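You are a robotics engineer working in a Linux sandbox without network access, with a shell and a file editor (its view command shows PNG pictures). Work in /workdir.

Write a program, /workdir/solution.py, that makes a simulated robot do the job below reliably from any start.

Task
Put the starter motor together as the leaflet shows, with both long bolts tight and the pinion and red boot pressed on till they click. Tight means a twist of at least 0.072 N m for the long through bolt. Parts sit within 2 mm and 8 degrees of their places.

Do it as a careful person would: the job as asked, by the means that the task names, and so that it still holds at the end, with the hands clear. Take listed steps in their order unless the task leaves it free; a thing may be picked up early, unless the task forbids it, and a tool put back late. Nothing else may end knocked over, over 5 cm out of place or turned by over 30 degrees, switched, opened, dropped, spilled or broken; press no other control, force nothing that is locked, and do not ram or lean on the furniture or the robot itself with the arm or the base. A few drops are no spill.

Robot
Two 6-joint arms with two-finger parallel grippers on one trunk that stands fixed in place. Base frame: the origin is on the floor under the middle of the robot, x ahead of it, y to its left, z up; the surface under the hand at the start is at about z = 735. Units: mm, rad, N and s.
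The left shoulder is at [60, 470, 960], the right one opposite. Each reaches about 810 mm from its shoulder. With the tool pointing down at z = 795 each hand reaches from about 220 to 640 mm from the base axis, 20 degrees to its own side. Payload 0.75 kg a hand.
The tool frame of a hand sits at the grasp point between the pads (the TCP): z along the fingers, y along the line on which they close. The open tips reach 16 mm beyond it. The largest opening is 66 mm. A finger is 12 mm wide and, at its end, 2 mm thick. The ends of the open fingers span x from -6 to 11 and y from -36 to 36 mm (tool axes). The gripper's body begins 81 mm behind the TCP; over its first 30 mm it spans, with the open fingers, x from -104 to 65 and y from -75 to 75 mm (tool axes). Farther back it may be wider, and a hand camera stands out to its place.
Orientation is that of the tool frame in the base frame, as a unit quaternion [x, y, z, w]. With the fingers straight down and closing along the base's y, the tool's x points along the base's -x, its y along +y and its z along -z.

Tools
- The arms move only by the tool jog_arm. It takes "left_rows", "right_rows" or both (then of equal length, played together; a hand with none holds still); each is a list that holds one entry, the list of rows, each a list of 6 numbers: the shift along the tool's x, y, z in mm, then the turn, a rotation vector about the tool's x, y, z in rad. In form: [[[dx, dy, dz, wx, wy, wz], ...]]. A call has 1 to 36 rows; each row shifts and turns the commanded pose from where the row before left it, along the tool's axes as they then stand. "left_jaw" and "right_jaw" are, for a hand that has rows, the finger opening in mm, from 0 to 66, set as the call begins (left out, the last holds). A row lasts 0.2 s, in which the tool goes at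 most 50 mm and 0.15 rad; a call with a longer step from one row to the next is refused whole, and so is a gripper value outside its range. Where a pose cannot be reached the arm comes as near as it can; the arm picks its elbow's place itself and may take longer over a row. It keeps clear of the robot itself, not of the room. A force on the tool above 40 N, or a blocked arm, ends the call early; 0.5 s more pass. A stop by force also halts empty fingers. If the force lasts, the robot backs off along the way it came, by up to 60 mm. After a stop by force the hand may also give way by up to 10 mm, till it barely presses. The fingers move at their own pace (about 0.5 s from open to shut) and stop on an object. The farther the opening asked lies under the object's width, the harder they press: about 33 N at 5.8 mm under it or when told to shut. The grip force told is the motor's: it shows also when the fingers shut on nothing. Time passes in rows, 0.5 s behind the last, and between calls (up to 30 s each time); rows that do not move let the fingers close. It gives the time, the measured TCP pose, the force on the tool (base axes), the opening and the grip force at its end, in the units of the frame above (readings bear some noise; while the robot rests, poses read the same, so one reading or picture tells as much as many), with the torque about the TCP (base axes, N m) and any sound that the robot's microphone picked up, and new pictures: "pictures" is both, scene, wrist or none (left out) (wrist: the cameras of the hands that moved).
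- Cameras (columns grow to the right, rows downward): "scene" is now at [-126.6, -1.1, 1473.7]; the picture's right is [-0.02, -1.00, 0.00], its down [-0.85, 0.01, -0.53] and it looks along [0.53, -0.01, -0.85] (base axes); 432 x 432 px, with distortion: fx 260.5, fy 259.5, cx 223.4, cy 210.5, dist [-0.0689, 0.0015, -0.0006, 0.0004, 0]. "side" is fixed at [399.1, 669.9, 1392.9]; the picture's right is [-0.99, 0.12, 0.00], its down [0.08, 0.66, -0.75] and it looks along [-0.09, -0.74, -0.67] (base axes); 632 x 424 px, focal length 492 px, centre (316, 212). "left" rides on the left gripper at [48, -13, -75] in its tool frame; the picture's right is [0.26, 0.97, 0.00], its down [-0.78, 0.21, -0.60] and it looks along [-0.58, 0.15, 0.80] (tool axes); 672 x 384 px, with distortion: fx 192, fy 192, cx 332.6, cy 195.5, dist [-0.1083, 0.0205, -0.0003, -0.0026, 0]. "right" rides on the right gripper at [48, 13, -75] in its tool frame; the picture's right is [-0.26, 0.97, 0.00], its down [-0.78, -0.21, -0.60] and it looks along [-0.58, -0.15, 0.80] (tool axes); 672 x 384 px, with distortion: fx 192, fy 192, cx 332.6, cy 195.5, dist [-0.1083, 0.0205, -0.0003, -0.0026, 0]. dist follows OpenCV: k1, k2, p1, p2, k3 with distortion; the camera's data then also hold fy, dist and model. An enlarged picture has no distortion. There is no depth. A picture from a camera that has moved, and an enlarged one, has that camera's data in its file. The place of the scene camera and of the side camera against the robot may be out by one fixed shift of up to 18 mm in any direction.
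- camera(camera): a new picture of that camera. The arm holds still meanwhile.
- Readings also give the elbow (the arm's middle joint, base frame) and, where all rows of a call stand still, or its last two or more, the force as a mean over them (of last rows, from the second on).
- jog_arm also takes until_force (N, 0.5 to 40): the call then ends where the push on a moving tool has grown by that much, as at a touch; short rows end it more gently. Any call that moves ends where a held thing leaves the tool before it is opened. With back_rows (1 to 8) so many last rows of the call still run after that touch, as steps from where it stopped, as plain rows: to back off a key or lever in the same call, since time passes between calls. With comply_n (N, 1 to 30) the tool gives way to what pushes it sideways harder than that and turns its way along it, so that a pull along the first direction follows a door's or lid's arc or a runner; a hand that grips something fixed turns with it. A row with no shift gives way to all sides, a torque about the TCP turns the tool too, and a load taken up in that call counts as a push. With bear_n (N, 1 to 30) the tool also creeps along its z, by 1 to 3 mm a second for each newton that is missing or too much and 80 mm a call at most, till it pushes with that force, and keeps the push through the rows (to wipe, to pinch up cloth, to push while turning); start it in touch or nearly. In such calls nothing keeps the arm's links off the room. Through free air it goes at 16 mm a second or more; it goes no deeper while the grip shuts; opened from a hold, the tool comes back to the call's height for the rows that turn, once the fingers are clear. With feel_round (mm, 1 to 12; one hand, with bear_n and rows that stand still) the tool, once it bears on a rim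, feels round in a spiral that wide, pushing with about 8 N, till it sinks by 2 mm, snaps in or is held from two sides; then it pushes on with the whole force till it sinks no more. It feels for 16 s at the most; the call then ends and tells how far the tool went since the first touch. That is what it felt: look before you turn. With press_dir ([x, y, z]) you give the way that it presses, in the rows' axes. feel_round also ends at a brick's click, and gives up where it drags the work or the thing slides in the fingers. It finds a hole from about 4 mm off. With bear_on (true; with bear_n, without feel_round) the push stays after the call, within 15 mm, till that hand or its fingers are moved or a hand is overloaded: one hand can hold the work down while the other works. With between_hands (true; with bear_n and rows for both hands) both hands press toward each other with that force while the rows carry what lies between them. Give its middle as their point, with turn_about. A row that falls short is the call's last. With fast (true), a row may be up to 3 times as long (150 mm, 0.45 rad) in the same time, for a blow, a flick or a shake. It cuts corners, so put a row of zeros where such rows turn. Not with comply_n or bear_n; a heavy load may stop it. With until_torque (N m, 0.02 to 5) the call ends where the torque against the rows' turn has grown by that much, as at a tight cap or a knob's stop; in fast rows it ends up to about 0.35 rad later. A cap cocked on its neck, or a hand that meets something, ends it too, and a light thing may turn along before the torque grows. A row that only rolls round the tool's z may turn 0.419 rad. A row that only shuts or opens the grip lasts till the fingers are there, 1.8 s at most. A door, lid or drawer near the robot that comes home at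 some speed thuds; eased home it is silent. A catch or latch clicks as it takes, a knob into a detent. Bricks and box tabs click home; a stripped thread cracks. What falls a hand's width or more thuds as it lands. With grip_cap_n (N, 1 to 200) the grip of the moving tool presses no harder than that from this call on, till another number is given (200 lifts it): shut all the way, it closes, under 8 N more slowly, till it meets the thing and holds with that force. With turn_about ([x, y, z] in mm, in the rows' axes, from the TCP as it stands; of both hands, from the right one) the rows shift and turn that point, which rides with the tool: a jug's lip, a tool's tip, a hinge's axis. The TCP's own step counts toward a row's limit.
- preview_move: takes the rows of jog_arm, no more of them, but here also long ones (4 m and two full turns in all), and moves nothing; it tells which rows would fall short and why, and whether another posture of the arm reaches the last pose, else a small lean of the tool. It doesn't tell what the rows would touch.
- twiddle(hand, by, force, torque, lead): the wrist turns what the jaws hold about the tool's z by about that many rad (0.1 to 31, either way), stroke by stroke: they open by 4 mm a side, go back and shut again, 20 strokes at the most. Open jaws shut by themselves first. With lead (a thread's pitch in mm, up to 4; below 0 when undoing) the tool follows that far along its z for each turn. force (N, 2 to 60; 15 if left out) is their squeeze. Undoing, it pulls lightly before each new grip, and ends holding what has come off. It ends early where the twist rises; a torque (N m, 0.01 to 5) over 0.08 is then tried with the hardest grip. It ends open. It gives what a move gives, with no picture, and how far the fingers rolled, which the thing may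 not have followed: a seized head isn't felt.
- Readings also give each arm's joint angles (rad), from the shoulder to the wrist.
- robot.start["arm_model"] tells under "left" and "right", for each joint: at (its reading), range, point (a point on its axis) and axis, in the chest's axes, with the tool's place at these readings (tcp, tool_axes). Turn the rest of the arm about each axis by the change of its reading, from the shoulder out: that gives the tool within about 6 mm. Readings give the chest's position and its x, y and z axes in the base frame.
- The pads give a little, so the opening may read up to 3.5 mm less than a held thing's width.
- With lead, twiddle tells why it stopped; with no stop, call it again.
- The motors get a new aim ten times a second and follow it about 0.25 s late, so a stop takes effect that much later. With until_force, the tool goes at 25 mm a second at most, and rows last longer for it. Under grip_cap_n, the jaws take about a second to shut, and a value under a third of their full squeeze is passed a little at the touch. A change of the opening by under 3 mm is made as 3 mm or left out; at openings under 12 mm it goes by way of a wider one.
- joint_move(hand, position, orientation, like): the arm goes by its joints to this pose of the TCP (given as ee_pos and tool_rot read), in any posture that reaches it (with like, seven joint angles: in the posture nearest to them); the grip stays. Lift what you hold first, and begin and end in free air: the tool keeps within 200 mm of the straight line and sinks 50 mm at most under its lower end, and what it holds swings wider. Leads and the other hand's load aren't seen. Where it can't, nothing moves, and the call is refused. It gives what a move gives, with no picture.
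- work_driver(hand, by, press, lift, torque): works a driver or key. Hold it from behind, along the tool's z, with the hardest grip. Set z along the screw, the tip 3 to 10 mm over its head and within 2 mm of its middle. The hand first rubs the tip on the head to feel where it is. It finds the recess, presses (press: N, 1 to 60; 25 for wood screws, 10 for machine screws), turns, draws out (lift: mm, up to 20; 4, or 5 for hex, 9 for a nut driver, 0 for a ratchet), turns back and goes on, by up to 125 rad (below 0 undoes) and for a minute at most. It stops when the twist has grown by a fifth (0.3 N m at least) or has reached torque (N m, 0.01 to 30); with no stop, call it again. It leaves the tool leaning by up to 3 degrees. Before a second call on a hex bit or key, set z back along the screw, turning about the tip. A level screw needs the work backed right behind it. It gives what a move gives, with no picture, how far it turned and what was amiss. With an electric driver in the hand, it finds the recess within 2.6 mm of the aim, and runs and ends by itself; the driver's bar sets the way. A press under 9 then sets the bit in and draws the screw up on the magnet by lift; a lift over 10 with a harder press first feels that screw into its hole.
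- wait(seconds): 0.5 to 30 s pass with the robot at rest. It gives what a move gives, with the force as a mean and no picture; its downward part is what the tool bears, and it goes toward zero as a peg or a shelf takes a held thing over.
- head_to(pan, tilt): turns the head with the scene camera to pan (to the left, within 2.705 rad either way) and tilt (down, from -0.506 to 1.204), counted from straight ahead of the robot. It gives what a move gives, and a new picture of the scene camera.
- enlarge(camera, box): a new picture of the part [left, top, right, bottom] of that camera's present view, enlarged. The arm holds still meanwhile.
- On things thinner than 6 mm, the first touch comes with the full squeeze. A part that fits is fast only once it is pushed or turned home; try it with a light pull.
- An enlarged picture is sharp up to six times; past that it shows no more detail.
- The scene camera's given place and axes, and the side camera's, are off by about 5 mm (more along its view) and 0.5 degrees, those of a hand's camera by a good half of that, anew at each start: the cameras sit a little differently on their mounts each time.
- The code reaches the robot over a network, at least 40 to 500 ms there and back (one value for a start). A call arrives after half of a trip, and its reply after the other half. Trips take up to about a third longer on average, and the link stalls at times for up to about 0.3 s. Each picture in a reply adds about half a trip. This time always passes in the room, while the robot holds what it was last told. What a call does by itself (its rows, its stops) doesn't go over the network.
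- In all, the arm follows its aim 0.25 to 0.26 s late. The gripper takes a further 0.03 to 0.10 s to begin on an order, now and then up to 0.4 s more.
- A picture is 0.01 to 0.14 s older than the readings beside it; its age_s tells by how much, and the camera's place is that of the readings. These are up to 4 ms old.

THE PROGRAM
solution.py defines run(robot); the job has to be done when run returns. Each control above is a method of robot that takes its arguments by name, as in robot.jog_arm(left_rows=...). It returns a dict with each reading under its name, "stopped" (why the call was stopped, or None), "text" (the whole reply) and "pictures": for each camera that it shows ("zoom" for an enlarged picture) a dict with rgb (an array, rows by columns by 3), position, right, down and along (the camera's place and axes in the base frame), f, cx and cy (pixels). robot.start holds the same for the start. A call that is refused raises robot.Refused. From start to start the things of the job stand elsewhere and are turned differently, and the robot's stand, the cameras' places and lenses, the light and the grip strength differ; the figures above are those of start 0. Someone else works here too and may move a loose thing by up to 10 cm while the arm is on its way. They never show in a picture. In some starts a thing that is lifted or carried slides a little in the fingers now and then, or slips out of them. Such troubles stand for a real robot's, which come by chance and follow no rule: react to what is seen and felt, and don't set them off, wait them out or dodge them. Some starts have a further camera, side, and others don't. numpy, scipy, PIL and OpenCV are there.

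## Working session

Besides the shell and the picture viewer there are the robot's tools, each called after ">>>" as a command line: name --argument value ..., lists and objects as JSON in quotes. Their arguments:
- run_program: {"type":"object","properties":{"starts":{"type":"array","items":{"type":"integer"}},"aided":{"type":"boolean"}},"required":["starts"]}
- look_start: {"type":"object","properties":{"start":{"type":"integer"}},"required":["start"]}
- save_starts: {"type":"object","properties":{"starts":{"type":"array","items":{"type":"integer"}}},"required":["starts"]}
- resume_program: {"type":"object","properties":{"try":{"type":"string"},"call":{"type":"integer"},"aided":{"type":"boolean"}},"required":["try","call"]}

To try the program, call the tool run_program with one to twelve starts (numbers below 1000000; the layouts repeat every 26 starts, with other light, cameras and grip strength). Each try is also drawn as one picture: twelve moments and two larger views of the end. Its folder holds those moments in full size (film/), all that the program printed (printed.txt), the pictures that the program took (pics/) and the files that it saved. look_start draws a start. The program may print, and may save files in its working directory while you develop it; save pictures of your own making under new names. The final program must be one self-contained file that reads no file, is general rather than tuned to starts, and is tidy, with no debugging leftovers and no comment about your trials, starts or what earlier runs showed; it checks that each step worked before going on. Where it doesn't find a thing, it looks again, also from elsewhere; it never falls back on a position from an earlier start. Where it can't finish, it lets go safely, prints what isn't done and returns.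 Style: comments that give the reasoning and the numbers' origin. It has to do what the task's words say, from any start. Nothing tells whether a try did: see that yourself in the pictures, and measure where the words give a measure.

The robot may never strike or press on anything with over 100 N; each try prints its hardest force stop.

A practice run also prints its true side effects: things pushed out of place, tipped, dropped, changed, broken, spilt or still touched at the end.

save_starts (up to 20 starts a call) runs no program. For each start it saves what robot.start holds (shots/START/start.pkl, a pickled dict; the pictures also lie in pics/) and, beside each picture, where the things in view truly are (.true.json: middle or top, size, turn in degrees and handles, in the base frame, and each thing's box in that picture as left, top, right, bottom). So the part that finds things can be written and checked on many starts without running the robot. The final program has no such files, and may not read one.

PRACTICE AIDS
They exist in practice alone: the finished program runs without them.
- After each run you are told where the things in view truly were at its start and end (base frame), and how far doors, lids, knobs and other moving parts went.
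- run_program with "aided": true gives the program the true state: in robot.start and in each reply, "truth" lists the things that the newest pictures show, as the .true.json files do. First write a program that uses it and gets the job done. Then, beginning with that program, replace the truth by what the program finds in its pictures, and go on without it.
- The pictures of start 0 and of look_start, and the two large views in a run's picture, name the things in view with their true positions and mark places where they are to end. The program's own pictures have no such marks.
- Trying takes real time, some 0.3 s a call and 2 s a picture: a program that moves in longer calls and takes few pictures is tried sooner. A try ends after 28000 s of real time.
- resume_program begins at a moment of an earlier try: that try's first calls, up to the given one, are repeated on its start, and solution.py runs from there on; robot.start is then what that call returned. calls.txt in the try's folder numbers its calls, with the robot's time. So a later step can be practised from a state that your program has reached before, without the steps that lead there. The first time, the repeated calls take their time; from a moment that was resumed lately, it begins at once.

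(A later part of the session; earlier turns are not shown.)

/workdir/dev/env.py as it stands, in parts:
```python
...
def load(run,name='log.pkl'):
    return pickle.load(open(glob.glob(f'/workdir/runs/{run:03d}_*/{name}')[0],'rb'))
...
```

```bash
cd /workdir; cat dev/hv.py dev/hv2.py dev/hv3.py; cat src/c_view.py; cat src/d_hand.py; grep -n "BOLT" src/f_parts.py
```

```text
exec(open('/workdir/dev/rd.py').read().split("if __name__")[0])
def head_cases(run,s):
    d=pickle.load(open('/workdir/runs/%03d_start%d/log.pkl'%(run,s),'rb')); L=d['log']; last=None
    for i,e in enumerate(L):
        if e['tag']=='truth': last=e
        if e['tag']=='note' and e['what']=='ear':
            tip=apply(e['tool'],Z*TIP); B=[T for n,T in e['world'] if n=='through bolt']; T=min(B,key=lambda T:np.linalg.norm((T[:3,3]-tip)[:2]))
            tb=[t for t in last['things'] if t[0]=='bolt']; cov=[t for t in last['things'] if t[0]=='cover']
            if tb and cov: yield e,T,min(tb,key=lambda t:np.linalg.norm((np.array(t[1])-T[:3,3])[:2])),cov[0]
def rectify(v,T,z,half=6,k=14):
    g=(np.arange(2*half*k)+.5)/k-half; P=np.stack([*np.meshgrid(g,-g),np.full((len(g),len(g)),z)],-1)
    px=v.project(apply(T,P)).astype(np.float32); return cv2.remap(v.rgb,px[...,0],px[...,1],cv2.INTER_CUBIC)
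if __name__=='__main__':
    ims=[]
    for s in (8,24,29):
        C=list(head_cases(59,s)); print(len(C))
        for e,T,tb,cov in C[1::len(C)//8][:8]:
            v=view_of(e); ims.append(label(rectify(v,pose(T[:3,3]),74)[...,::-1].copy(),'%d y%.0f %.1f'%(e['n'],tb[2],v.scale(apply(T,Z*74)))))
    sheet(ims,8)
exec(open('/workdir/dev/hv.py').read().rsplit("if __name__",1)[0])
TOP=[Lathe([(0,70,0),(4.47,70,0),(4.47,72.84,0),(3.63,74),(2.86,74),(0,71,0)])]
out=[]
for s in (8,24,29):
    for e,T,tb,cov in head_cases(59,s):
        v=view_of(e); T=pose(T[:3,3]); 
        zc=[P for n,P in e['world'] if n=='nose cover'][0][2,3]-65.2  # level of the bracket's foot as seen
        T[2,3]=zc+(tb[1][2]-37-745)
        f=match(TOP,[T],v,4,[2,2,.3,.005,.005,.005],[],start=4)
        out.append(dict(s=s,n=e['n'],pic=e['pic'],cam=e['cam'],T=pose(f.T[:3,3]),share=f.share,yaw=tb[2],cov=cov[2],tool=e['tool'],hand=e['hand']))
pickle.dump(out,open('/tmp/heads.pkl','wb'))
print(np.percentile([o['share'] for o in out],[0,10,50,90]))
ims=[]
for s in (8,24):
  for z in (74,73.3,72.6,72,71.4,70.8,70.2,69.6):
    acc=[rectify(view_of(o),o['T']@spin(o['yaw']*DEG+k*90*DEG),z,4.2,20).astype(float).mean(2) for o in out if o['s']==s and o['share']>.55 for k in range(4)]
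    m=np.mean(acc,0); m=(m-m.min())/(m.max()-m.min())*255; ims.append(label(np.dstack([m]*3).astype(np.uint8),z))
sheet(ims,8)
exec(open('/workdir/dev/hv.py').read().rsplit("if __name__",1)[0])
H=pickle.load(open('/tmp/heads.pkl','rb'))
def cross_yaw(view,T,depth=71.7,R=1.7,mode=0,off=.35,w0=.62,w1=.2):
    grey=view.rgb.astype(np.float32).mean(2)
    def sample(P):
        px=view.project(P).astype(np.float32); return cv2.remap(grey,px[...,0],px[...,1],cv2.INTER_CUBIC)
    a=np.arange(36)*10*DEG
    ring=np.median(sample(apply(T,np.c_[3.25*np.cos(a),3.25*np.sin(a),np.full(36,74)])[None]))
    k=10; n=int((R+off)*k); g=np.arange(-n,n+1)/k; gx,gy=np.meshgrid(g,g)
    im=sample(apply(T,np.stack([gx,gy,np.full_like(gx,depth)],-1)))
    if mode==1: im=-np.abs(im-ring)
    if mode==2: im=np.minimum(im,ring)
    if mode==3: im=np.exp(-.5*((im-ring)/(.15*ring))**2)
    m=int(R*k); g=np.arange(-m,m+1)/k; gx,gy=np.meshgrid(g,g); mask=(np.hypot(gx,gy)<=R).astype(np.float32)
    S=[]
    for yaw in np.arange(0,90,2)*DEG:
        u,v=np.abs(gx*np.cos(yaw)+gy*np.sin(yaw)),np.abs(-gx*np.sin(yaw)+gy*np.cos(yaw)); lo,hi=np.minimum(u,v),np.maximum(u,v)
        t=(1/(1+np.exp((lo-(w0-w1*hi))/.08))).astype(np.float32)
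        S.append(np.nan_to_num(cv2.matchTemplate(im,t,cv2.TM_CCOEFF_NORMED,mask=mask)).max())
    return np.argmax(S)*2,max(S),max(S)-min(S)
if __name__=='__main__':
  G=[o for o in H if o['share']>.5]; V=[view_of(o) for o in G]; print(len(G))
  for kw in [{},dict(mode=1),dict(mode=2),dict(mode=3),dict(mode=2,R=2),dict(mode=2,R=1.4),dict(mode=2,depth=71.9),dict(mode=2,depth=71.5),dict(mode=2,w0=.75,w1=.3),dict(mode=2,w0=.5,w1=.12),dict(mode=2,off=.2)]:
    r=np.array([cross_yaw(v,o['T'],**kw) for v,o in zip(V,G)]); e=wrap(r[:,0]-[o['yaw'] for o in G],90)
    print(kw,'mean %.1f sd %.1f'%(e.mean(),e.std()),np.percentile(np.abs(e),[50,90,97,100]),'ncc',np.percentile(r[:,1],[0,10,50]),np.percentile(r[:,2],[0,10,50]))


# ---------------------------------------------------------------------------
# Pictures, and fitting a model's edges to them
# ---------------------------------------------------------------------------

def camera_pose(picture):
    axes = np.c_[picture["right"], picture["down"], picture["along"]]
    return pose(picture["position"], Rotation.from_matrix(axes).as_matrix())


class View:
    """A picture and the pose T of the camera that took it."""

    def __init__(self, picture, T=None):
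        self.rgb = picture["rgb"]
        self.height, self.width = self.rgb.shape[:2]
        self.f = np.array([picture["f"], picture.get("fy", picture["f"])], float)
        self.centre = np.array([picture["cx"], picture["cy"]], float)
        self.dist = picture.get("dist")
        self.T = camera_pose(picture) if T is None else T
        self.near = []  # the bodies that ride with the camera and hide things from it
        self._slopes = {}

    @property
    def eye(self):
        return self.T[:3, 3]

    @property
    def matrix(self):
        return np.array([[self.f[0], 0, self.centre[0]], [0, self.f[1], self.centre[1]], [0, 0, 1]])

    def reduced(self, factor):
        """The same view with fewer pixels."""
        rgb = cv2.resize(self.rgb, None, fx=factor, fy=factor, interpolation=cv2.INTER_AREA)
        (f, fy), (cx, cy) = self.f * factor, (self.centre + 0.5) * factor - 0.5
        view = View({"rgb": rgb, "f": f, "fy": fy, "cx": cx, "cy": cy, "dist": self.dist}, self.T)
        view.near = self.near
        return view

    def project(self, points):
        local = (np.asarray(points, float) - self.eye) @ self.T[:3, :3]
        xy = local[..., :2] / np.maximum(local[..., 2:], 1e-3)
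        if self.dist is not None:
            k1, k2, p1, p2, k3 = self.dist
            x, y = xy[..., 0], xy[..., 1]
            r2 = np.minimum(x * x + y * y, 6.0)
            g = 1 + r2 * (k1 + r2 * (k2 + r2 * k3))
            xy = np.stack([x * g + 2 * p1 * x * y + p2 * (r2 + 2 * x * x),
                           y * g + p1 * (r2 + 2 * y * y) + 2 * p2 * x * y], -1)
        return xy * self.f + self.centre

    def rays(self, pixels):
        xy = (np.asarray(pixels, float).reshape(-1, 2) - self.centre) / self.f
        if self.dist is not None:
            xy = cv2.undistortPoints(xy[:, None], np.eye(3), np.asarray(self.dist, float))[:, 0]
        return unit(np.c_[xy, np.ones(len(xy))] @ self.T[:3, :3].T)

    def at_height(self, pixels, z):
        rays = self.rays(pixels)
        return self.eye + rays * (z - self.eye[2]) / rays[:, 2:]

    def mask(self, body, others=()):
        """The pixels that show this body."""
        solids, T = body
        corners = self.project(apply(T, np.vstack([solid.bounds for solid in solids])))
        low, high = (np.clip(c, 0, [self.width, self.height]).astype(int) for c in (corners.min(0), corners.max(0) + 1))
        pixels = np.stack(np.meshgrid(*map(np.arange, low, high)), -1).reshape(-1, 2)
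        rays = self.rays(pixels)
        seen = pixels[depth_along([body], self.eye, rays) < depth_along(others, self.eye, rays)]
        mask = np.zeros((self.height, self.width), bool)
        mask[seen[:, 1], seen[:, 0]] = True
        return mask

    def shows(self, points, margin=0):
        u, v = np.moveaxis(self.project(points), -1, 0)
        ahead = (np.asarray(points, float) - self.eye) @ self.T[:3, 2] > 5
        return ahead & (u >= margin) & (v >= margin) & (u < self.width - 1 - margin) & (v < self.height - 1 - margin)

    def scale(self, point):
        """Pixels per mm at a point."""
        return self.f[0] / max((point - self.eye) @ self.T[:3, 2], 5.0)

    def slopes(self, blur):
        """The colour gradient as a tensor (xx, xy, yy). It is taken against the level midway between
        an edge's two sides, so that neither its size nor its place depends on the light. Colour
        counts double, since shading and wood grain change brightness more than hue."""
        if blur not in self._slopes:
            image, window = cv2.GaussianBlur(self.rgb.astype(np.float32), (0, 0), blur), np.ones((int(8 * blur) + 1,) * 2)
            level = cv2.blur((cv2.dilate(image, window) + cv2.erode(image, window)) / 2 + 25, (3, 3))
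            gx, gy = (cv2.Scharr(image, cv2.CV_32F, *d) * (blur / 32) / level for d in ((1, 0), (0, 1)))
            gx, gy = (2 * g - g.mean(2, keepdims=True) for g in (gx, gy))
            self._slopes[blur] = np.dstack([(gx * gx).mean(2), (gx * gy).mean(2), (gy * gy).mean(2)])
        return self._slopes[blur]

    def strength(self, pixels, normals, blur):
        """How much the picture changes across edges with these normals, less
        what it changes along them. pixels: (edges, trials, 2)."""
        pixels = pixels.astype(np.float32)
        t = cv2.remap(self.slopes(blur), pixels[..., 0], pixels[..., 1], cv2.INTER_LINEAR)
        nx, ny = normals[:, :1].astype(np.float32), normals[:, 1:].astype(np.float32)
        across = t[..., 0] * nx * nx + 2 * t[..., 1] * nx * ny + t[..., 2] * ny * ny
        along = t[..., 0] + t[..., 2] - across
        return np.sqrt(np.maximum(across - 4 * along, 0))


# A step of some 7 % in brightness gives this strength; grain stays well under it.
EDGE_LEVEL = 0.025
# A model laid on the wrong thing finds about this share of its edges.
CHANCE = 0.2


def edge_pixels(view, T, points, tangents):
    world = apply(T, points)
    pixels = view.project(world)
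    run = unit(view.project(world + 0.05 * tangents @ T[:3, :3].T) - pixels)
    return pixels, np.c_[-run[:, 1], run[:, 0]]


def saturate(strength):
    return strength ** 2 / (strength ** 2 + EDGE_LEVEL ** 2)


def nearest_edges(view, pixels, normals, reach, blur):
    """For each edge point: the offset along its normal to the likeliest edge
    in the picture within about `reach` pixels, and a weight for it."""
    offsets = np.arange(-math.ceil(2.5 * reach + 1), math.ceil(2.5 * reach + 1) + 0.1, 0.5)
    s = view.strength(pixels[:, None] + offsets[None, :, None] * normals[:, None], normals, blur)
    left, mid, right = s[:, :-2], s[:, 1:-1], s[:, 2:]
    peak = (mid > left) & (mid >= right)
    where = offsets[1:-1] + 0.25 * (left - right) / np.minimum(left - 2 * mid + right, -1e-9) * peak
    weight = peak * saturate(mid) * np.exp(-0.5 * (where / reach) ** 2)
    total = weight.sum(1) + 1e-9
    return (weight * where).sum(1) / total, total / (total + 0.3)


def best_shift(view, pixels, normals, radius, step, blur):
    """The shift of the whole outline that lays it best on edges, and its score."""
    ticks = np.arange(-math.ceil(radius / step), math.ceil(radius / step) + 1) * step
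    shifts = np.stack(np.meshgrid(ticks, ticks), -1).reshape(-1, 2)
    shifts = shifts[np.linalg.norm(shifts, axis=1) <= radius + step / 2][:32000]
    score = saturate(view.strength(pixels[:, None] + shifts[None], normals, blur)).mean(0)
    return shifts[score.argmax()], score.max()


def pixel_jacobian(view, world, normals, pivot):
    """How far each edge point moves along its normal for each part of a step."""
    base = view.project(world)
    gradient = np.stack([((view.project(world + 0.01 * d) - base) * normals).sum(1) for d in (X, Y, Z)], 1) / 0.01
    return np.hstack([gradient, np.cross(world - pivot, gradient)])


class Fit(NamedTuple):
    T: np.ndarray
    share: float  # of the model's visible edges, found in the picture
    length: float  # of those edges, in pixels
    covariance: np.ndarray

    @property
    def evidence(self):
        """Edges found count for the pose, edges missed against it."""
        return (self.share - CHANCE) * self.length


def fit_edges(solids, T, views, spread, others=(), start=4.0, anchor=None):
    """Refine the pose T of a body on the edges in the views. spread: how far
    (3 mm, 3 rad, along the world's axes) the pose may lie from the anchor; start: how many pixels."""
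    anchor = T if anchor is None else anchor
    prior = np.diag(1 / np.square(spread)) if np.ndim(spread) == 1 else np.linalg.inv(spread)
    reaches = [r for r in (12.0, 8.0, 5.5, 4.0, 2.8, 2.0, 1.4, 1.0) if r <= start] + [0.8]
    for stage, reach in enumerate(reaches):
        if stage % 3 == 0:
            edges = [visible_edges(solids, T, v, 3 / v.scale(T[:3, 3]), others) for v in views]
        for _ in range(2):
            H, g, found = prior.copy(), prior @ gap(T, anchor), np.zeros(0)
            for view, (points, tangents) in zip(views, edges):
                if len(points) < 8:
                    continue
                pixels, normals = edge_pixels(view, T, points, tangents)
                offset, weight = nearest_edges(view, pixels, normals, reach, 1.0 if reach < 3 else 2.0)
                J = pixel_jacobian(view, apply(T, points), normals, T[:3, 3])
                # Neighbouring points err together, so each counts as if 1.5 px unsure.
                w = weight / max(1.5, reach) ** 2
                H += J.T @ (J * w[:, None])
                g += J.T @ (w * offset)
                found = np.r_[found, weight]
            T = nudge(T, np.linalg.solve(H, g))
    return Fit(T, found.sum() / max(len(found), 1), 3 * len(found), np.linalg.inv(H))


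def slide_to_edges(solids, T, view, radius, others=()):
    """Move T across the line of sight, by up to radius mm, to where its edges fit best."""
    scale = view.scale(T[:3, 3])
    points, tangents = visible_edges(solids, T, view, 5 / scale, others)
    if len(points) < 8:
        return T, -np.inf
    every = max(1, len(points) // 250)
    pixels, normals = edge_pixels(view, T, points[::every], tangents[::every])
    step = max(1.5, radius * scale / 30)
    shift, score = best_shift(view, pixels, normals, radius * scale, step, 2.0 if step < 3 else 3.0)
    centre = apply(T, points.mean(0))
    old, new = view.rays([view.project(centre), view.project(centre) + shift])
    return nudge(T, np.r_[(new - old) * np.linalg.norm(centre - view.eye), 0, 0, 0]), (score - 1.5 * CHANCE) * len(points)


def match(solids, guesses, view, doubt, spread, others, keep=2, start=8):
    """The best fit that comes of these guesses, each up to `doubt` mm off across the view."""
    slid = sorted((slide_to_edges(solids, T, view, doubt, others) for T in guesses), key=lambda s: -s[1])
    best = max((fit_edges(solids, T, [view], spread, others, start) for T, _ in slid[:keep]), key=lambda fit: fit.evidence)
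    return fit_edges(solids, best.T, [view], spread, others, 2)


# ---------------------------------------------------------------------------
# The hand's shape in the tool frame, measured on pictures of it
# ---------------------------------------------------------------------------

TIP = 16.0  # the fingertips' z
TIP_MIDDLE = 3.5  # the x of the middle of their 10 mm edge
# Cross sections of a finger: z, x from and to, y from and to (outward from the tip's inner face).
FINGER_SECTIONS = [(TIP, -1.5, 8.5, -0.12, 1.65), (-4, -8.5, 12.43, 1.84, 10.54), (-26, -17, 17.5, 3.9, 20),
                   (-33, -20, 22, 4.6, 23), (-45, -26, 30, 5.5, 27), (-56, -23, 24, 4, 27), (-78, -21, 21, 3, 26)]
PALM = [box(-25, 23, -77, 77, -110, -77, False),  # the rail that the fingers run on
        box(20, 69, -26, 26, -102, -67, False),  # the camera
        box(-108, -20, -28, 28, -155, -81, False),  # an empty camera mount
        box(-38, 38, -42, 42, -240, -105, False)]  # motors and wrist


@functools.lru_cache(maxsize=64)
def finger_pair(opening):
    solids = []
    for side in (-1, 1):
        for first, last in ((0, 1), (1, 2), (2, 6)):
            corners = [(x, side * (opening / 2 + y), z) for z, x0, x1, y0, y1 in FINGER_SECTIONS[first:last + 1]
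                       for x in (x1, x0) for y in (y0, y1)]
            solids.append(Hull(corners, False))
            if first == 0:
                # The edges near the tip that the hand's camera sees.
                solids[-1].lines = [solids[-1].corners[[a, b]] for a, b in ((0, 2), (0, 1), (2, 6), (1, 5), (0, 4))]
    return solids


def fingers(opening):
    return finger_pair(round(opening, 1))


def hand_axes(yaw, tilt, roll=0.0):
    """Tool axes with the fingers down and the camera looking along yaw; tilt
    leans the fingers toward yaw, roll leans them sideways."""
    return rot(Z * yaw) @ rot(-Y * tilt) @ rot(X * roll) @ np.diag([-1.0, 1.0, -1.0])
123:BOLT = Kind("through bolt", [
147:         ARMATURE: [(105, 120, 4)], BOLT: [(100, -205, 0), (100, -255, 0)]}
```

```bash
cd /workdir; python3 dev/br.py 59 9 10 20; sed -n 60,149p src/f_parts.py
```

```text
== start 10

59 bear r6/1 |0
88 hold r24/4 |-0
118 brus r0/0 |-0 =>1.2 0.64 loc0.25
158 brus l24/6 |7 |1
199 arma l24/2 |0
229 ring l0/1 | =>3.8 0.39 =>2.4 0.34 centre =>-0.7 0.41 =>3.4 0.62 centre
304 hous l24/3 |-1
338 shim r0/0 |-0
370 cove r0/0 |0
405 bolt r6/0 |-0
443 bolt r0/0 |0 =>2.0 0.25 =>3.6 0.41 loc0.33 loc0.33 loc0.20 loc0.24
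541 bolt r48/11 pre0.21 {543 through bolt is not where it was}
556 bolt r48/14 pre0.11 {558 through bolt is not where it was} {571 there is no way to take hold of through bolt} =>2.7 0.25 =>3.9 0.41 {581 there is no way to take hold of through bolt} =>3.2 0.25 =>3.3 0.41 {590 there is no way to take hold of through bolt} =>2.8 0.23 =>3.4 0.39 {608 there is no way to take hold of through bolt} =>3.3 0.24 =>3.9 0.40 {617 there is no way to take hold of through bolt}
== start 20

59 bear r6/1 |0
86 hold r24/4 |-0
120 brus l18/7 |0
153 brus r12/2 pre0.02 {155 brush is not where it was}
168 brus r18/2 |-0
199 *arma l114/21 loc0.43
225 arma r45/10 |0 =>-1.1 0.52
256 ring l6/1 |
290 hous l30/4 |-1
325 shim r0/0 {335 right arm stopped:  16 (right hand): held thing left tool; com} =>1.4 0.15 =>4.6 0.20 loc0.22 loc0.12
449 shim r36/6 pre0.12 {451 shim is not where it was}
537 *bolt r57/32
557 shim r36/6 pre0.13 {559 shim is not where it was} loc0.16 {741 shim is not to be found} =>3.5 0.21 =>4.4 0.21 loc0.06 {965 shim is not to be found}
== start 9

61 brac l12/1
83 bear l6/1 |1
114 hold l0/0 |6 |0
149 brus l12/2 |4 =>-2.6 0.34 =>-0.5 0.29
189 brus l30/13 |13 |14 |12 |11 |2 M259:0.24 =>-2.1 0.33 =>-1.2 0.25 loc0.33
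278 brus l12/1 |2 M312:0.23 =>2.3 0.37 =>-0.4 0.12 loc0.00 loc0.35 loc0.00 loc0.35 loc0.38
373 *brus r102/21 pre0.04 {375 brush is not where it was} loc0.28 loc0.20 loc0.39
410 *brus r102/35 pre0.18 {412 brush is not where it was} loc0.33 loc0.35 loc0.26 loc0.24 loc0.25 loc0.21 {480 brush is not to be found} =>1.6 0.11 =>-0.7 0.12 loc0.23 loc0.24 loc0.22 loc0.31 loc0.33 loc0.26 {562 brush is not to be found} =>2.3 0.10 =>-0.8 0.12 loc0.44
573 *brus r129/26 pre0.18 {576 brush is not where it was}
STUD = -40.0  # the terminal stud, along the bracket's x
BOX = 14.7  # the middle of each brush box, along the holder's y

BRACKET = Kind("end bracket", [
    Lathe([(4.4, 0, 0), (30, 0, 0), (30, 10.1), (25.1, 10.1, 0), (25.1, 16.6), (24.2, 17.4), (23.05, 17.4),
           (23.05, 6.8, 0), (13.7, 6.8, 0), (13.7, 12), (11.85, 12), (11.3, 11.3), (11.3, 7.5, 0), (4.95, 7.5),
           (4.4, 6.8)]),
    Lathe([(0, 6.8, 0), (6.95, 6.8), (6.95, 10.1), (3, 10.1, 0), (3, 21.5, 0), (2, 22.5), (0, 22.5, 0)], (STUD, 0)),
    only_lines(prism([(25, -17.9), (44.1, -30), (52, -27.9), (52, 27.9), (44.1, 30), (25, 17.9)], 0, 6.45),
               lambda line: line[:, 0].max() > 26 and line[:, 2].max() > 1),
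    box(-48, -26, -8, 8, 0, 6.8, False),
    *(Lathe([(2.4, 0, 0), (6.83, 0, 0), (6.83, 10.5), (4.25, 10.5), (2.4, 8.7)], (0, y)) for y in (-EAR, EAR)),
    *(Lathe([(0, 6.8, 0), (1.97, 6.8, 0), (1.97, 17.2, 0), (1.13, 18.5), (0, 18.5, 0)], (x, 0)) for x in (-18, 18)),
    *(circle(3.27, 6.45, (44.1, y)) for y in (-20, 20))],
    [SILVER], [((0, 0, 12.5), 50.2, None)], fold=1)

BEARING = Kind("bearing", [
    Lathe([(3.97, 0, 0), (10.91, 0), (10.91, 5.95), (10.41, 6.95), (9.27, 6.95), (6.04, 6.95), (4.66, 6.95), (3.97, 6.2)])],
    [RED, SILVER], [((0, 0, 4.1), 22, None)])

HOLDER = Kind("brush holder", [
    Lathe([(11.43, 0), (22.32, 0), (22.32, 2.17), (11.43, 2.17)]),
    *(circle(2.37, 2.17, (x, 0)) for x in (-18, 18)),
    # Each box has a back, a sill, two sides and two lips.
    *(box(-6.37, 6.37, s * y0, s * y1, z0, z1) for s in (-1, 1)
      for y0, y1, z0, z1 in ((20.07, 21.21, 2.17, 9.06), (9.58, 12.09, 2, 2.22))),
    *(box(k * x0, k * 7.6, s * y0, s * y1, 2.17, 9.06) for s in (-1, 1) for k in (-1, 1)
      for x0, y0, y1 in ((6.37, 9.3, 20.53), (5.23, 8.53, 9.3)))],
    [DARK_BRASS, BROWN],
    [((0, 0, 5.5), 42.4, 90 * DEG), ((0, BOX, 5.5), 15.2, 0), ((0, -BOX, 5.5), 15.2, 0)], fold=2)

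BRUSH = Kind("brush", [
    Hull([(x * (5.97 - chamfer), y * (4.88 - chamfer), z) for x in (-1, 1) for y in (-1, 1)
          for chamfer, z in ((1.15, 0), (0, 1.85), (0, 12.2))]),
    Lathe([(0, 12.2, 0), (1.59, 12.2, 0), (1.59, 12.84), (0, 12.84, 0)])],
    [BLACK, STEEL], [((0, 0, 8), 12, 0), ((0, 0, 8), 9.8, 90 * DEG)], fold=2)

ARMATURE = Kind("armature", [
    Lathe([(0, 0, 0), (3, 0, 0), (3.82, 0.85), (3.82, 13.5, 0), (8.15, 14.9), (8.15, 25, 0), (15.1, 27.4, 0),
           (15.1, 30, 0), (17.37, 30), (17.37, 54.5), (15.1, 54.5, 0), (15.1, 57.9), (6, 60.7), (6, 64.2),
           (3.82, 64.2, 0), (3.82, 87.5), (3.05, 87.5, 0), (3.05, 98.6, 0), (2, 99.8), (0, 99.8, 0)])],
    [COPPER, STEEL], [((0, 0, 41), 35, None)])

RING = Kind("seal ring", [
    Lathe([(26.3, 0, 0), (27.9, 0, 0), (28.59, 0.8), (28.59, 2.1), (27.9, 2.9, 0), (26.3, 2.9, 0), (25.6, 2.1),
           (25.6, 0.8)])],
    # Squeezed from outside it gives and slips out, so it is taken by its wall.
    [ORANGE], [((27.1 * math.cos(a), 27.1 * math.sin(a), 0.9), 3, a) for a in np.arange(0, 360, 20) * DEG])

HOUSING = Kind("housing", [
    Lathe([(25.56, 0, 0), (27.15, 0), (27.15, 56), (25.56, 56), (25.56, 42.4, 0), (20.12, 42.4), (18.77, 40.9, 0),
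           (18.77, 15.1, 0), (20.12, 13.6, 0), (25.56, 13.6, 0)])],
    [BLACK], [((0, 0, 40), 54.3, None)])

SHIM = Kind("shim", [Lathe([(4.36, 0, 0), (8.99, 0, 0), (8.99, 1.6), (4.36, 1.6)])],
            [BRASS], [((0, 0, -0.8), 18, None)])

COVER = Kind("nose cover", [
    Lathe([(4.22, 0, 0), (24.1, 0, 0), (24.1, 4.72, 0), (28.44, 4.72), (28.44, 9.25), (12.26, 9.25, 0), (12.26, 21.4),
           (11.66, 22.1), (4.92, 22.1), (4.22, 21.4)]),
    *(Lathe([(2.61, 4.22, 0), (6.91, 4.22), (6.91, 9.9), (3.07, 9.9), (2.61, 9.45)], (0, y)) for y in (-34.15, 34.15))],
    [SILVER], [((0, 0, 12.5), 24.5, None)], fold=2)

BOLT = Kind("through bolt", [
    Lathe([(0, 0, 0), (1.9, 0, 0), (2.54, 0.6), (2.54, 69.8, 0), (4.47, 69.8), (4.47, 72.84), (3.63, 74), (2.86, 74),
           (0, 71, 0)])],
    [SILVER], [((0, 0, 69), 8.9, None)])

PINION = Kind("pinion", [
    Lathe([(3.24, 0, 0), (8.83, 0, 0), (8.83, 10.17, 0), (5.77, 10.17), (5.77, 13.22), (3.94, 13.22), (3.24, 12.6)]),
    *(only_lines(prism(turned([(8.62, -1.99), (10.92, -1.29), (10.92, 1.29), (8.62, 1.99)], k * 40 * DEG), 0, 10.17),
                 lambda line: np.hypot(line[:, 0], line[:, 1]).max() > 10) for k in range(9))],
    [STEEL], [((0, 0, 4), 21.5, None)], fold=9)

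BOOT = Kind("boot", [
    Lathe([(0, 12, 0), (3.36, 12, 0), (3.36, 0.97), (4.51, 0), (7.48, 0), (7.48, 12.72), (6.65, 15, 0), (5.2, 16.8, 0),
           (3.26, 18, 0), (0, 18, 0)])],
    [RED], [((0, 0, 7), 15, None), ((0, 0, 9), 18, ENDS)])

# The parts board, with its top at z = 0: the bolts' block, the armature's stand and the ring's rails.
BOARD_SIZE = 145, 300  # half its depth and width
BOARD = box(-BOARD_SIZE[0], BOARD_SIZE[0], -BOARD_SIZE[1], BOARD_SIZE[1], -10, 0)
FIXTURES = [box(89, 111, -266, -194, 0, 50), box(90, 120, 105, 135, 0, 16),
            box(-58, -2, 239, 243, 0, 8), box(-58, -2, 267, 271, 0, 8)]
BOARD_THICKNESS = 10.0
# Where the board's rails and holes can hold a part's foot.
RESTS = {BEARING: [(-30, 100, 8)], HOLDER: [(-30, 175, 8)], RING: [(-30, 255, 8)], SHIM: [(-30, -95, 8)],
         ARMATURE: [(105, 120, 4)], BOLT: [(100, -205, 0), (100, -255, 0)]}
# The leaflet is an A3 sheet that leans back by 25 degrees; the middle of its foot is the origin.
LEAFLET = Hull([(x, y, z) for x, z in ((-1, 0), (193, 0), (115, 270)) for y in (-215, 215)], False)
```

```bash
cd /workdir; rm -f /tmp/a.png; python3 dev/rd.py 59 9 100-200 inspect,locate,pregrasp | cut -c1-200; python3 - <<'E'
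import pickle
d=pickle.load(open('/workdir/runs/059_start9/log.pkl','rb'))
last=None
for e in d['log']:
    if e['tag']=='truth' and 100<e['n']<320:
        t=[(a,b,c,d_) for a,b,c,d_ in e['things'] if a in('brush','holder','bracket') and abs(b[1]-70)<60]
        s=str([(a,[round(x) for x in b],d_ and round(d_)) for a,b,c,d_ in t])
        if s!=last: print(e['n'],s)
        last=s
E
```

```text
103 199s settled beari [-0.1 0.7 -0.7]
   lower 1.4(-0.5,-0.1) 0.6(1.0,-1.1)
111 210s motor brack [0.8 -1.6 0.2|-0.0 -0.0 0.7] 0.62
112 210s inspect beari [-0.5 -0.1 0.2|-0.2 0.5 -0.0] free=[-0.6 -0.1 0.3|-0.3 0.6 -0.1] free_share=0.66 0.66
112 210s begin  task=3
114 215s locate holde 0.62
114 215s plan holde cost=0.27 arm=left lean=0
116 220s pregrasp holde 0.62
119 225s grasp holde [-0.8 -0.0 0.0]
121 227s shut holde width=14.40
123 229s hold holde [1.1 0.2 -0.1|0.0 -0.0 -0.7] 0.61
125 233s hold holde [-0.0 0.0 0.0|-0.0 0.0 0.0] 0.60
126 233s motor brack [-0.1 0.0 0.2|-0.2 0.1 -0.0] 0.59
129 238s hold holde [0.0 -0.0 -0.1|0.0 0.1 -0.0] 0.60
130 238s motor brack [0.1 0.1 -0.1|0.1 0.0 -0.1] 0.62
132 242s settled holde [-0.3 0.4 0.9]
   lower 5.9(1.2,-0.9) 5.9(1.8,-1.8)
136 247s hold holde [-0.1 -0.1 -0.2|0.2 -0.5 0.1] 0.61
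137 247s motor brack [-0.0 -0.1 0.1|0.0 0.0 -0.0] 0.61
138 250s settled holde [0.3 0.5 0.9]
   lower 5.6(0.4,-0.4) 0.3(0.9,-0.8)
146 262s motor brack [-0.4 -1.9 -0.2|-0.1 -0.1 -0.0] 0.55
147 262s inspect holde [0.4 -0.5 0.0|-0.1 -0.3 -0.1] free=[0.4 -0.5 -0.0|-0.2 -0.2 -0.1] free_share=0.60 0.60
147 262s begin  task=4
149 269s locate brush 0.67
149 269s plan brush cost=1.85 arm=left lean=12
151 272s pregrasp brush 0.64
153 276s grasp brush [-0.2 0.1 -0.1]
155 279s shut brush width=10.90
157 281s hold brush [0.5 -0.4 0.4|1.8 -0.5 -0.4] 0.62
159 286s hold brush [-0.0 0.0 0.1|-0.1 -0.0 -0.0] 0.63
160 286s motor brack [0.2 -0.4 -0.2|0.0 -0.1 0.0] 0.57
160 286s refit holde [-0.0 -0.0 0.0|-0.1 -0.1 -0.0] 0.60
163 292s hold brush [0.1 0.0 -0.1|-0.1 0.1 -0.1] 0.63
164 292s motor brack [0.1 0.2 0.2|0.0 0.0 -0.0] 0.55
164 292s refit holde [-0.0 -0.0 0.0|-0.1 -0.0 -0.0] 0.57
165 294s settled brush [-0.4 -0.3 1.0]
   lower 5.8(0.1,-0.9) 3.6(1.4,-1.9) 3.5(1.6,-2.3)
174 308s motor brack [-0.1 -0.0 0.1|0.0 -0.0 0.1] 0.49
175 308s inspect brush [0.4 -0.7 -2.6|-1.3 0.5 -0.3] free=[1.0 2.7 1.4|-13.7 -4.1 1.8] free_share=0.47 0.34
177 315s motor brack [-0.1 0.1 -0.0|0.1 -0.0 0.0] 0.50
178 315s inspect brush [0.3 -1.1 -0.5|1.1 0.2 -0.9] free=[-1.9 -0.2 0.0|6.9 -8.0 2.1] free_share=0.37 0.29
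189 344s locate brush 0.71
189 344s plan brush cost=12.92 arm=left lean=30
191 351s pregrasp brush 0.67
198 362s grasp brush [0.3 -0.3 0.5]
200 365s shut brush width=10.50
111 [('bracket', [394, 51, 756], 0), ('brush', [548, 82, 741], 0)]
125 [('bracket', [394, 51, 756], 0), ('holder', [389, 51, 791], 0), ('brush', [548, 82, 741], 0)]
129 [('bracket', [394, 51, 756], 0), ('holder', [390, 51, 775], 0), ('brush', [548, 82, 741], 0)]
136 [('bracket', [394, 51, 756], 0), ('holder', [390, 51, 772], 1), ('brush', [548, 82, 741], 0)]
146 [('bracket', [393, 49, 756], 0), ('holder', [392, 49, 763], 0), ('brush', [548, 82, 741], 0)]
159 [('bracket', [393, 49, 756], 0), ('holder', [392, 49, 763], 0), ('brush', [548, 82, 741], 0), ('brush', [391, 32, 794], 0)]
163 [('bracket', [393, 49, 756], 0), ('holder', [392, 49, 763], 0), ('brush', [548, 82, 741], 0), ('brush', [391, 32, 778], 0)]
174 [('bracket', [393, 49, 756], 0), ('holder', [392, 50, 763], 0), ('brush', [548, 82, 741], 0), ('brush', [392, 35, 770], 47)]
180 [('bracket', [393, 49, 756], 0), ('holder', [392, 50, 763], 0), ('brush', [548, 82, 741], 0)]
182 [('bracket', [393, 49, 756], 0), ('holder', [392, 50, 763], 0), ('brush', [548, 82, 741], 0), ('brush', [392, 35, 770], 47)]
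186 [('bracket', [393, 49, 756], 0), ('holder', [392, 50, 763], 0), ('brush', [548, 82, 741], 0)]
202 [('bracket', [393, 49, 756], 0), ('holder', [392, 50, 763], 0), ('brush', [547, 81, 758], 1)]
204 [('bracket', [393, 49, 756], 0), ('holder', [392, 50, 763], 0), ('brush', [391, 32, 793], 1), ('brush', [392, 35, 770], 47)]
208 [('bracket', [393, 49, 756], 0), ('holder', [392, 50, 763], 0), ('brush', [391, 32, 782], 0), ('brush', [392, 35, 770], 53)]
218 [('bracket', [393, 51, 756], 0), ('holder', [391, 52, 763], 0), ('brush', [389, 34, 784], 1), ('brush', [391, 38, 769], 52)]
219 [('bracket', [393, 51, 756], 0), ('holder', [391, 52, 763], 0), ('brush', [390, 34, 784], 1), ('brush', [391, 38, 769], 52)]
225 [('bracket', [393, 51, 756], 0), ('holder', [390, 51, 763], 0), ('brush', [389, 35, 786], 0), ('brush', [390, 37, 769], 54)]
234 [('bracket', [393, 54, 756], 0), ('holder', [390, 54, 763], 0), ('brush', [386, 36, 782], 0), ('brush', [390, 41, 769], 48)]
244 [('bracket', [393, 57, 756], 0), ('holder', [391, 58, 763], 0), ('brush', [389, 39, 782], 0), ('brush', [390, 44, 769], 46)]
259 [('bracket', [394, 66, 756], 0), ('holder', [392, 67, 763], 0), ('brush', [391, 53, 770], 43)]
269 [('bracket', [394, 66, 756], 0), ('holder', [392, 67, 763], 0)]
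271 [('bracket', [394, 66, 756], 0), ('holder', [392, 67, 763], 0), ('brush', [391, 53, 770], 43)]
273 [('bracket', [394, 66, 756], 0), ('holder', [392, 67, 763], 0)]
278 [('bracket', [394, 66, 756], 0), ('holder', [392, 67, 763], 0), ('brush', [391, 53, 770], 43)]
280 [('bracket', [394, 66, 756], 0), ('holder', [392, 67, 763], 0)]
293 [('bracket', [394, 66, 756], 0), ('holder', [392, 67, 763], 0), ('brush', [390, 47, 792], 178), ('brush', [391, 53, 770], 43)]
297 [('bracket', [394, 71, 756], 0), ('holder', [392, 72, 763], 4), ('brush', [388, 49, 778], 178), ('brush', [389, 58, 769], 42)]
298 [('bracket', [394, 71, 756], 0), ('holder', [392, 72, 763], 4), ('brush', [388, 49, 778], 178), ('brush', [389, 58, 770], 42)]
312 [('bracket', [395, 81, 756], 0), ('holder', [393, 82, 763], 0), ('brush', [388, 47, 761], 90), ('brush', [390, 69, 770], 40)]
```

View /tmp/a.png

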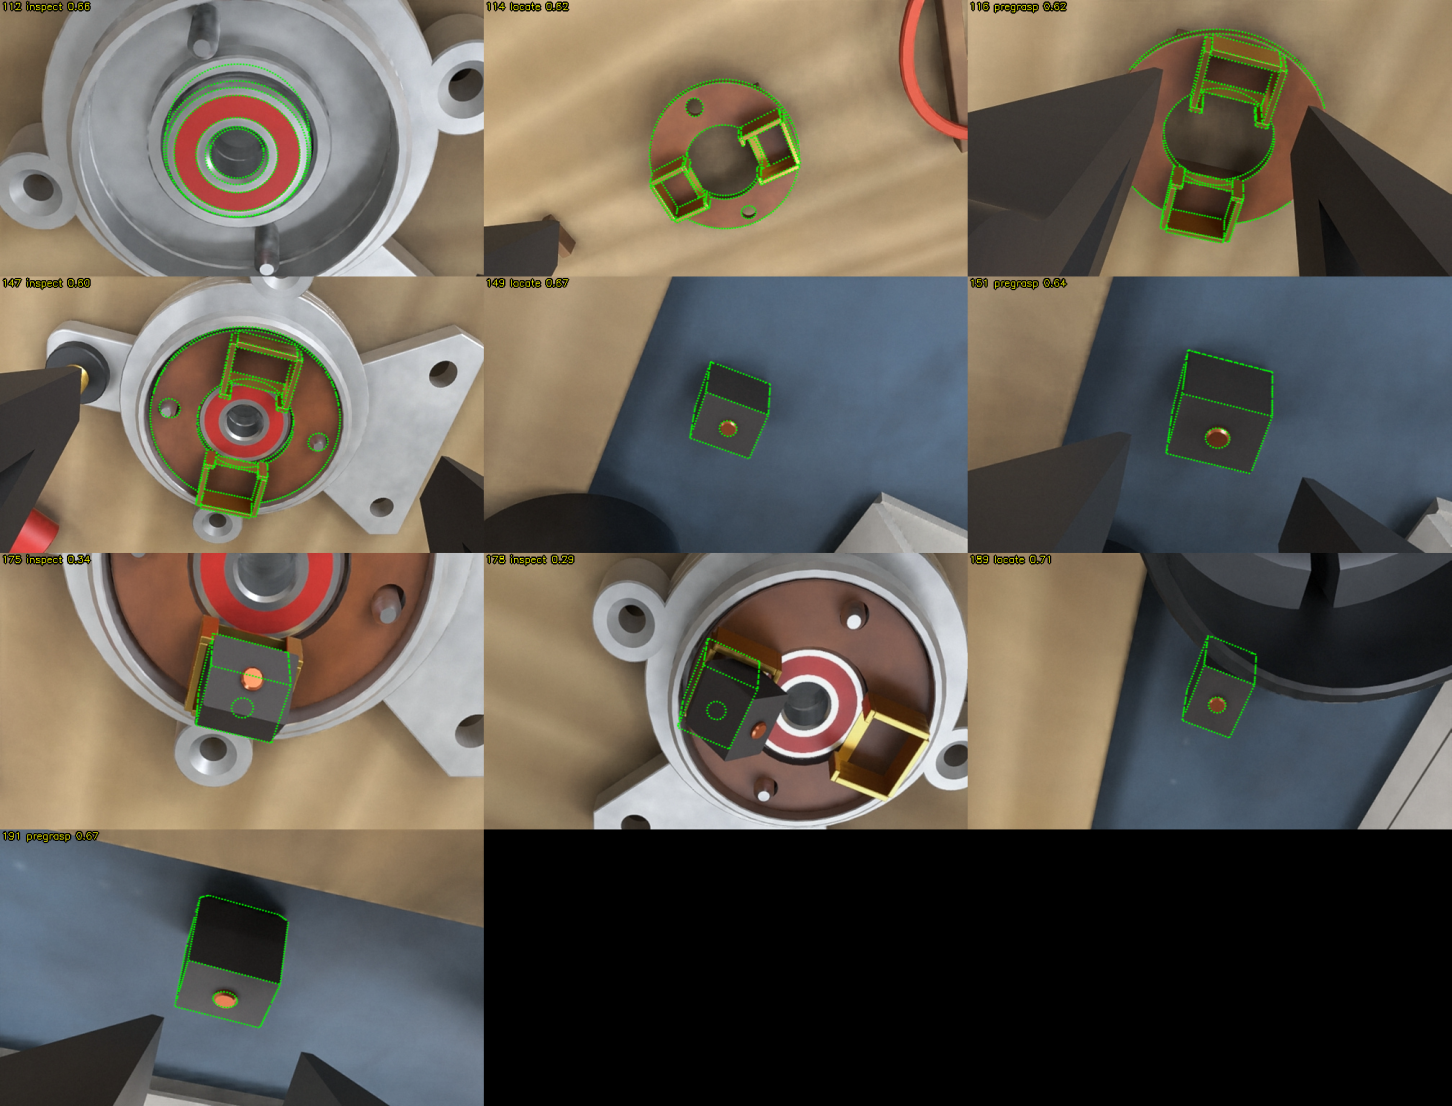

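```bash
cd /workdir; rm -f /tmp/a.png; python3 dev/rd.py 59 10 425-475 inspect,motor | cut -c1-200; python3 - <<'E'
import pickle
d=pickle.load(open('/workdir/runs/059_start10/log.pkl','rb'))
last=None
for e in d['log']:
    if e['tag']=='truth' and 425<e['n']<490:
        t=[(a,b,c,d_) for a,b,c,d_ in e['things'] if a in('bolt','cover','bracket')]
        s=str([(a,[round(x) for x in b],round(c),d_ and round(d_)) for a,b,c,d_ in t])
        if s!=last: print(e['n'],s)
        last=s
E
```

```text
   lower 48.7(-0.4,0.2) 43.4(0.1,1.1) 37.7(0.1,0.6) 32.1(-0.4,1.1) 26.1(0.8,0.7) 20.2(-0.2,-0.1) 14.0(0.5,-0.3) 8.8(1.4,0.3) 3.0(0.2,-0.1) -0.2(1.1,1.1)
440 927s motor brack [0.1 0.2 -0.1|-0.2 -0.2 -3.6] 0.45
441 927s inspect bolt [-0.5 0.6 0.5|-0.3 0.4 -0.1] free=[-1.1 0.1 0.6|-0.6 0.9 -0.0] free_share=0.62 0.61
441 927s begin  task=12
443 936s locate bolt 0.65
443 936s plan bolt cost=0.00 arm=right lean=0
445 939s pregrasp bolt 0.65
450 949s grasp bolt [0.3 -0.0 0.1]
452 952s shut bolt width=7.90
454 954s hold bolt [0.0 0.2 0.5|-0.3 -0.0 -0.0] 0.66
456 959s hold bolt [-0.1 -0.1 0.2|0.0 -0.0 -0.0] 0.66
457 959s motor brack [-0.2 0.0 0.0|-0.1 0.1 3.6] 0.53
457 959s refit cover [0.0 0.1 -0.0|0.1 -0.2 -3.4] 0.46
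460 966s hold bolt [0.0 0.0 -0.1|0.0 -0.0 -0.1] 0.67
461 966s motor brack [0.0 0.1 0.1|-0.0 -0.0 -0.0] 0.59
461 966s refit cover [0.0 0.0 0.0|0.1 -0.1 -0.1] 0.48
464 975s settled bolt [-0.2 0.2 0.5]
   lower 61.9(-0.0,-0.4) 57.6(-0.2,-0.1) 52.7(-1.3,-1.0) 48.0(0.4,0.7) 40.7(0.1,0.3) 34.1(-0.2,-0.1) 27.9(0.5,1.1) 19.8(-0.1,1.4) 14.6(0.5,1.6) 6.9(-1.0,-1.1) 1.2(0.5,0.4)
440 [('bracket', [355, -62, 756], -90, 0), ('cover', [353, -61, 822], 87, 0), ('bolt', [355, -26, 792], -50, 1), ('bolt', [425, -321, 782], -89, 0)]
454 [('bracket', [355, -62, 756], -90, 0), ('cover', [353, -61, 822], 87, 0), ('bolt', [355, -26, 792], -50, 1), ('bolt', [424, -321, 842], -89, 0)]
456 [('bracket', [355, -62, 756], -90, 0), ('cover', [353, -61, 822], 87, 0), ('bolt', [355, -26, 792], -50, 1), ('bolt', [352, -95, 877], -51, 0)]
460 [('bracket', [355, -62, 756], -90, 0), ('cover', [353, -61, 822], 87, 0), ('bolt', [355, -26, 792], -50, 1), ('bolt', [352, -94, 863], -51, 0)]
482 [('bracket', [355, -62, 756], -90, 0), ('cover', [354, -61, 822], 90, 0), ('bolt', [353, -28, 792], -40, 0), ('bolt', [352, -97, 793], -50, 7)]
```

View /tmp/a.png

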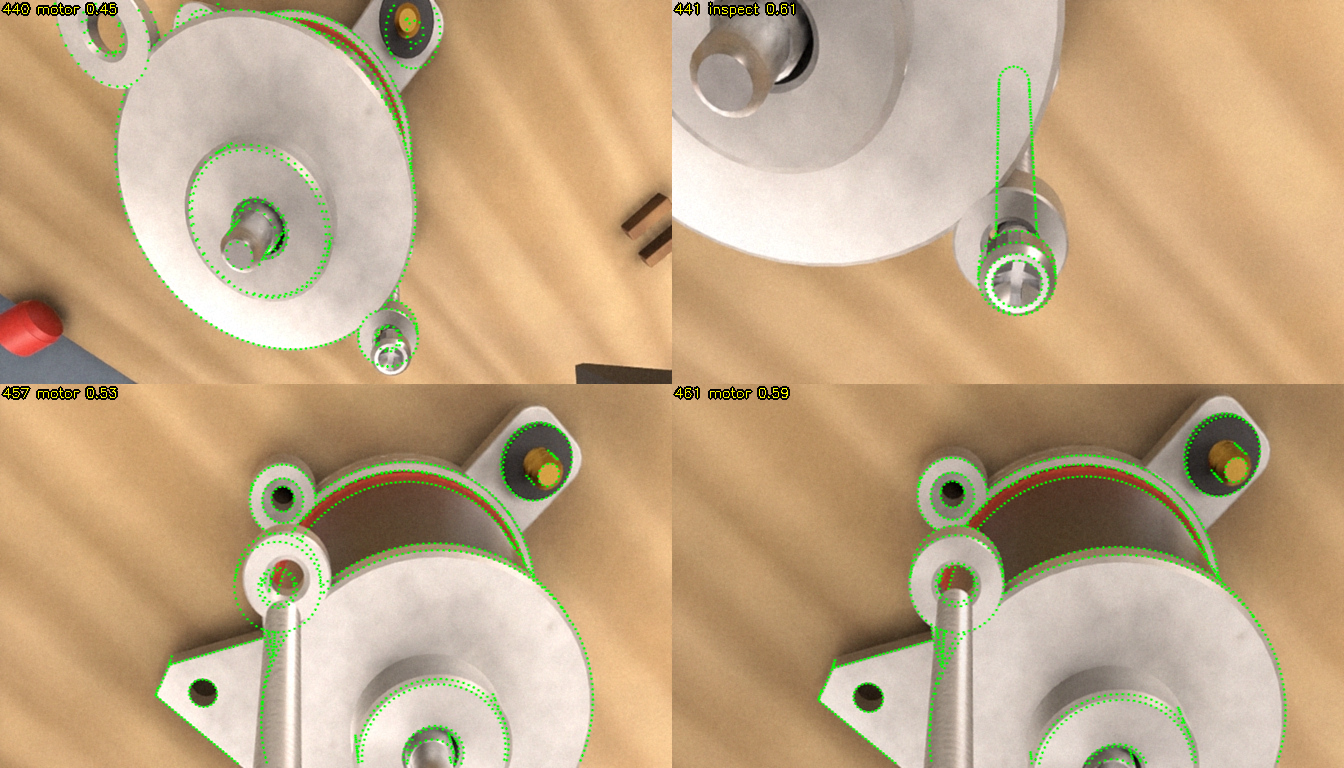

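```bash
cd /workdir; rm -f /tmp/a.png; python3 dev/rd.py 59 10 476-545 inspect,locate,pregrasp | cut -c1-200
```

```text
   lower 0.1(1.5,0.9)
482 1006s motor brack [-0.1 0.1 -0.1|0.2 0.3 0.2] 0.56
483 1006s inspect bolt [1.0 -0.6 2.0|-0.8 -0.2 0.0] free=[2.2 -2.2 -0.0|-3.2 0.1 -0.0] free_share=0.52 0.25
485 1014s motor brack [-0.0 -0.2 0.3|-0.1 -0.1 -0.1] 0.58
486 1014s inspect bolt [-1.8 -0.7 3.6|0.1 3.3 -0.2] free=[3.5 2.1 -2.1|-0.9 -1.1 0.0] free_share=0.34 0.41
497 1037s locate bolt 0.33
508 1058s locate bolt 0.33
519 1080s locate bolt 0.20
530 1102s locate bolt 0.24
541 1123s locate bolt 0.58
541 1123s plan bolt cost=11.01 arm=right lean=48
543 1133s pregrasp bolt 0.21
543 1133s trouble  why=the through bolt is not where it was
```

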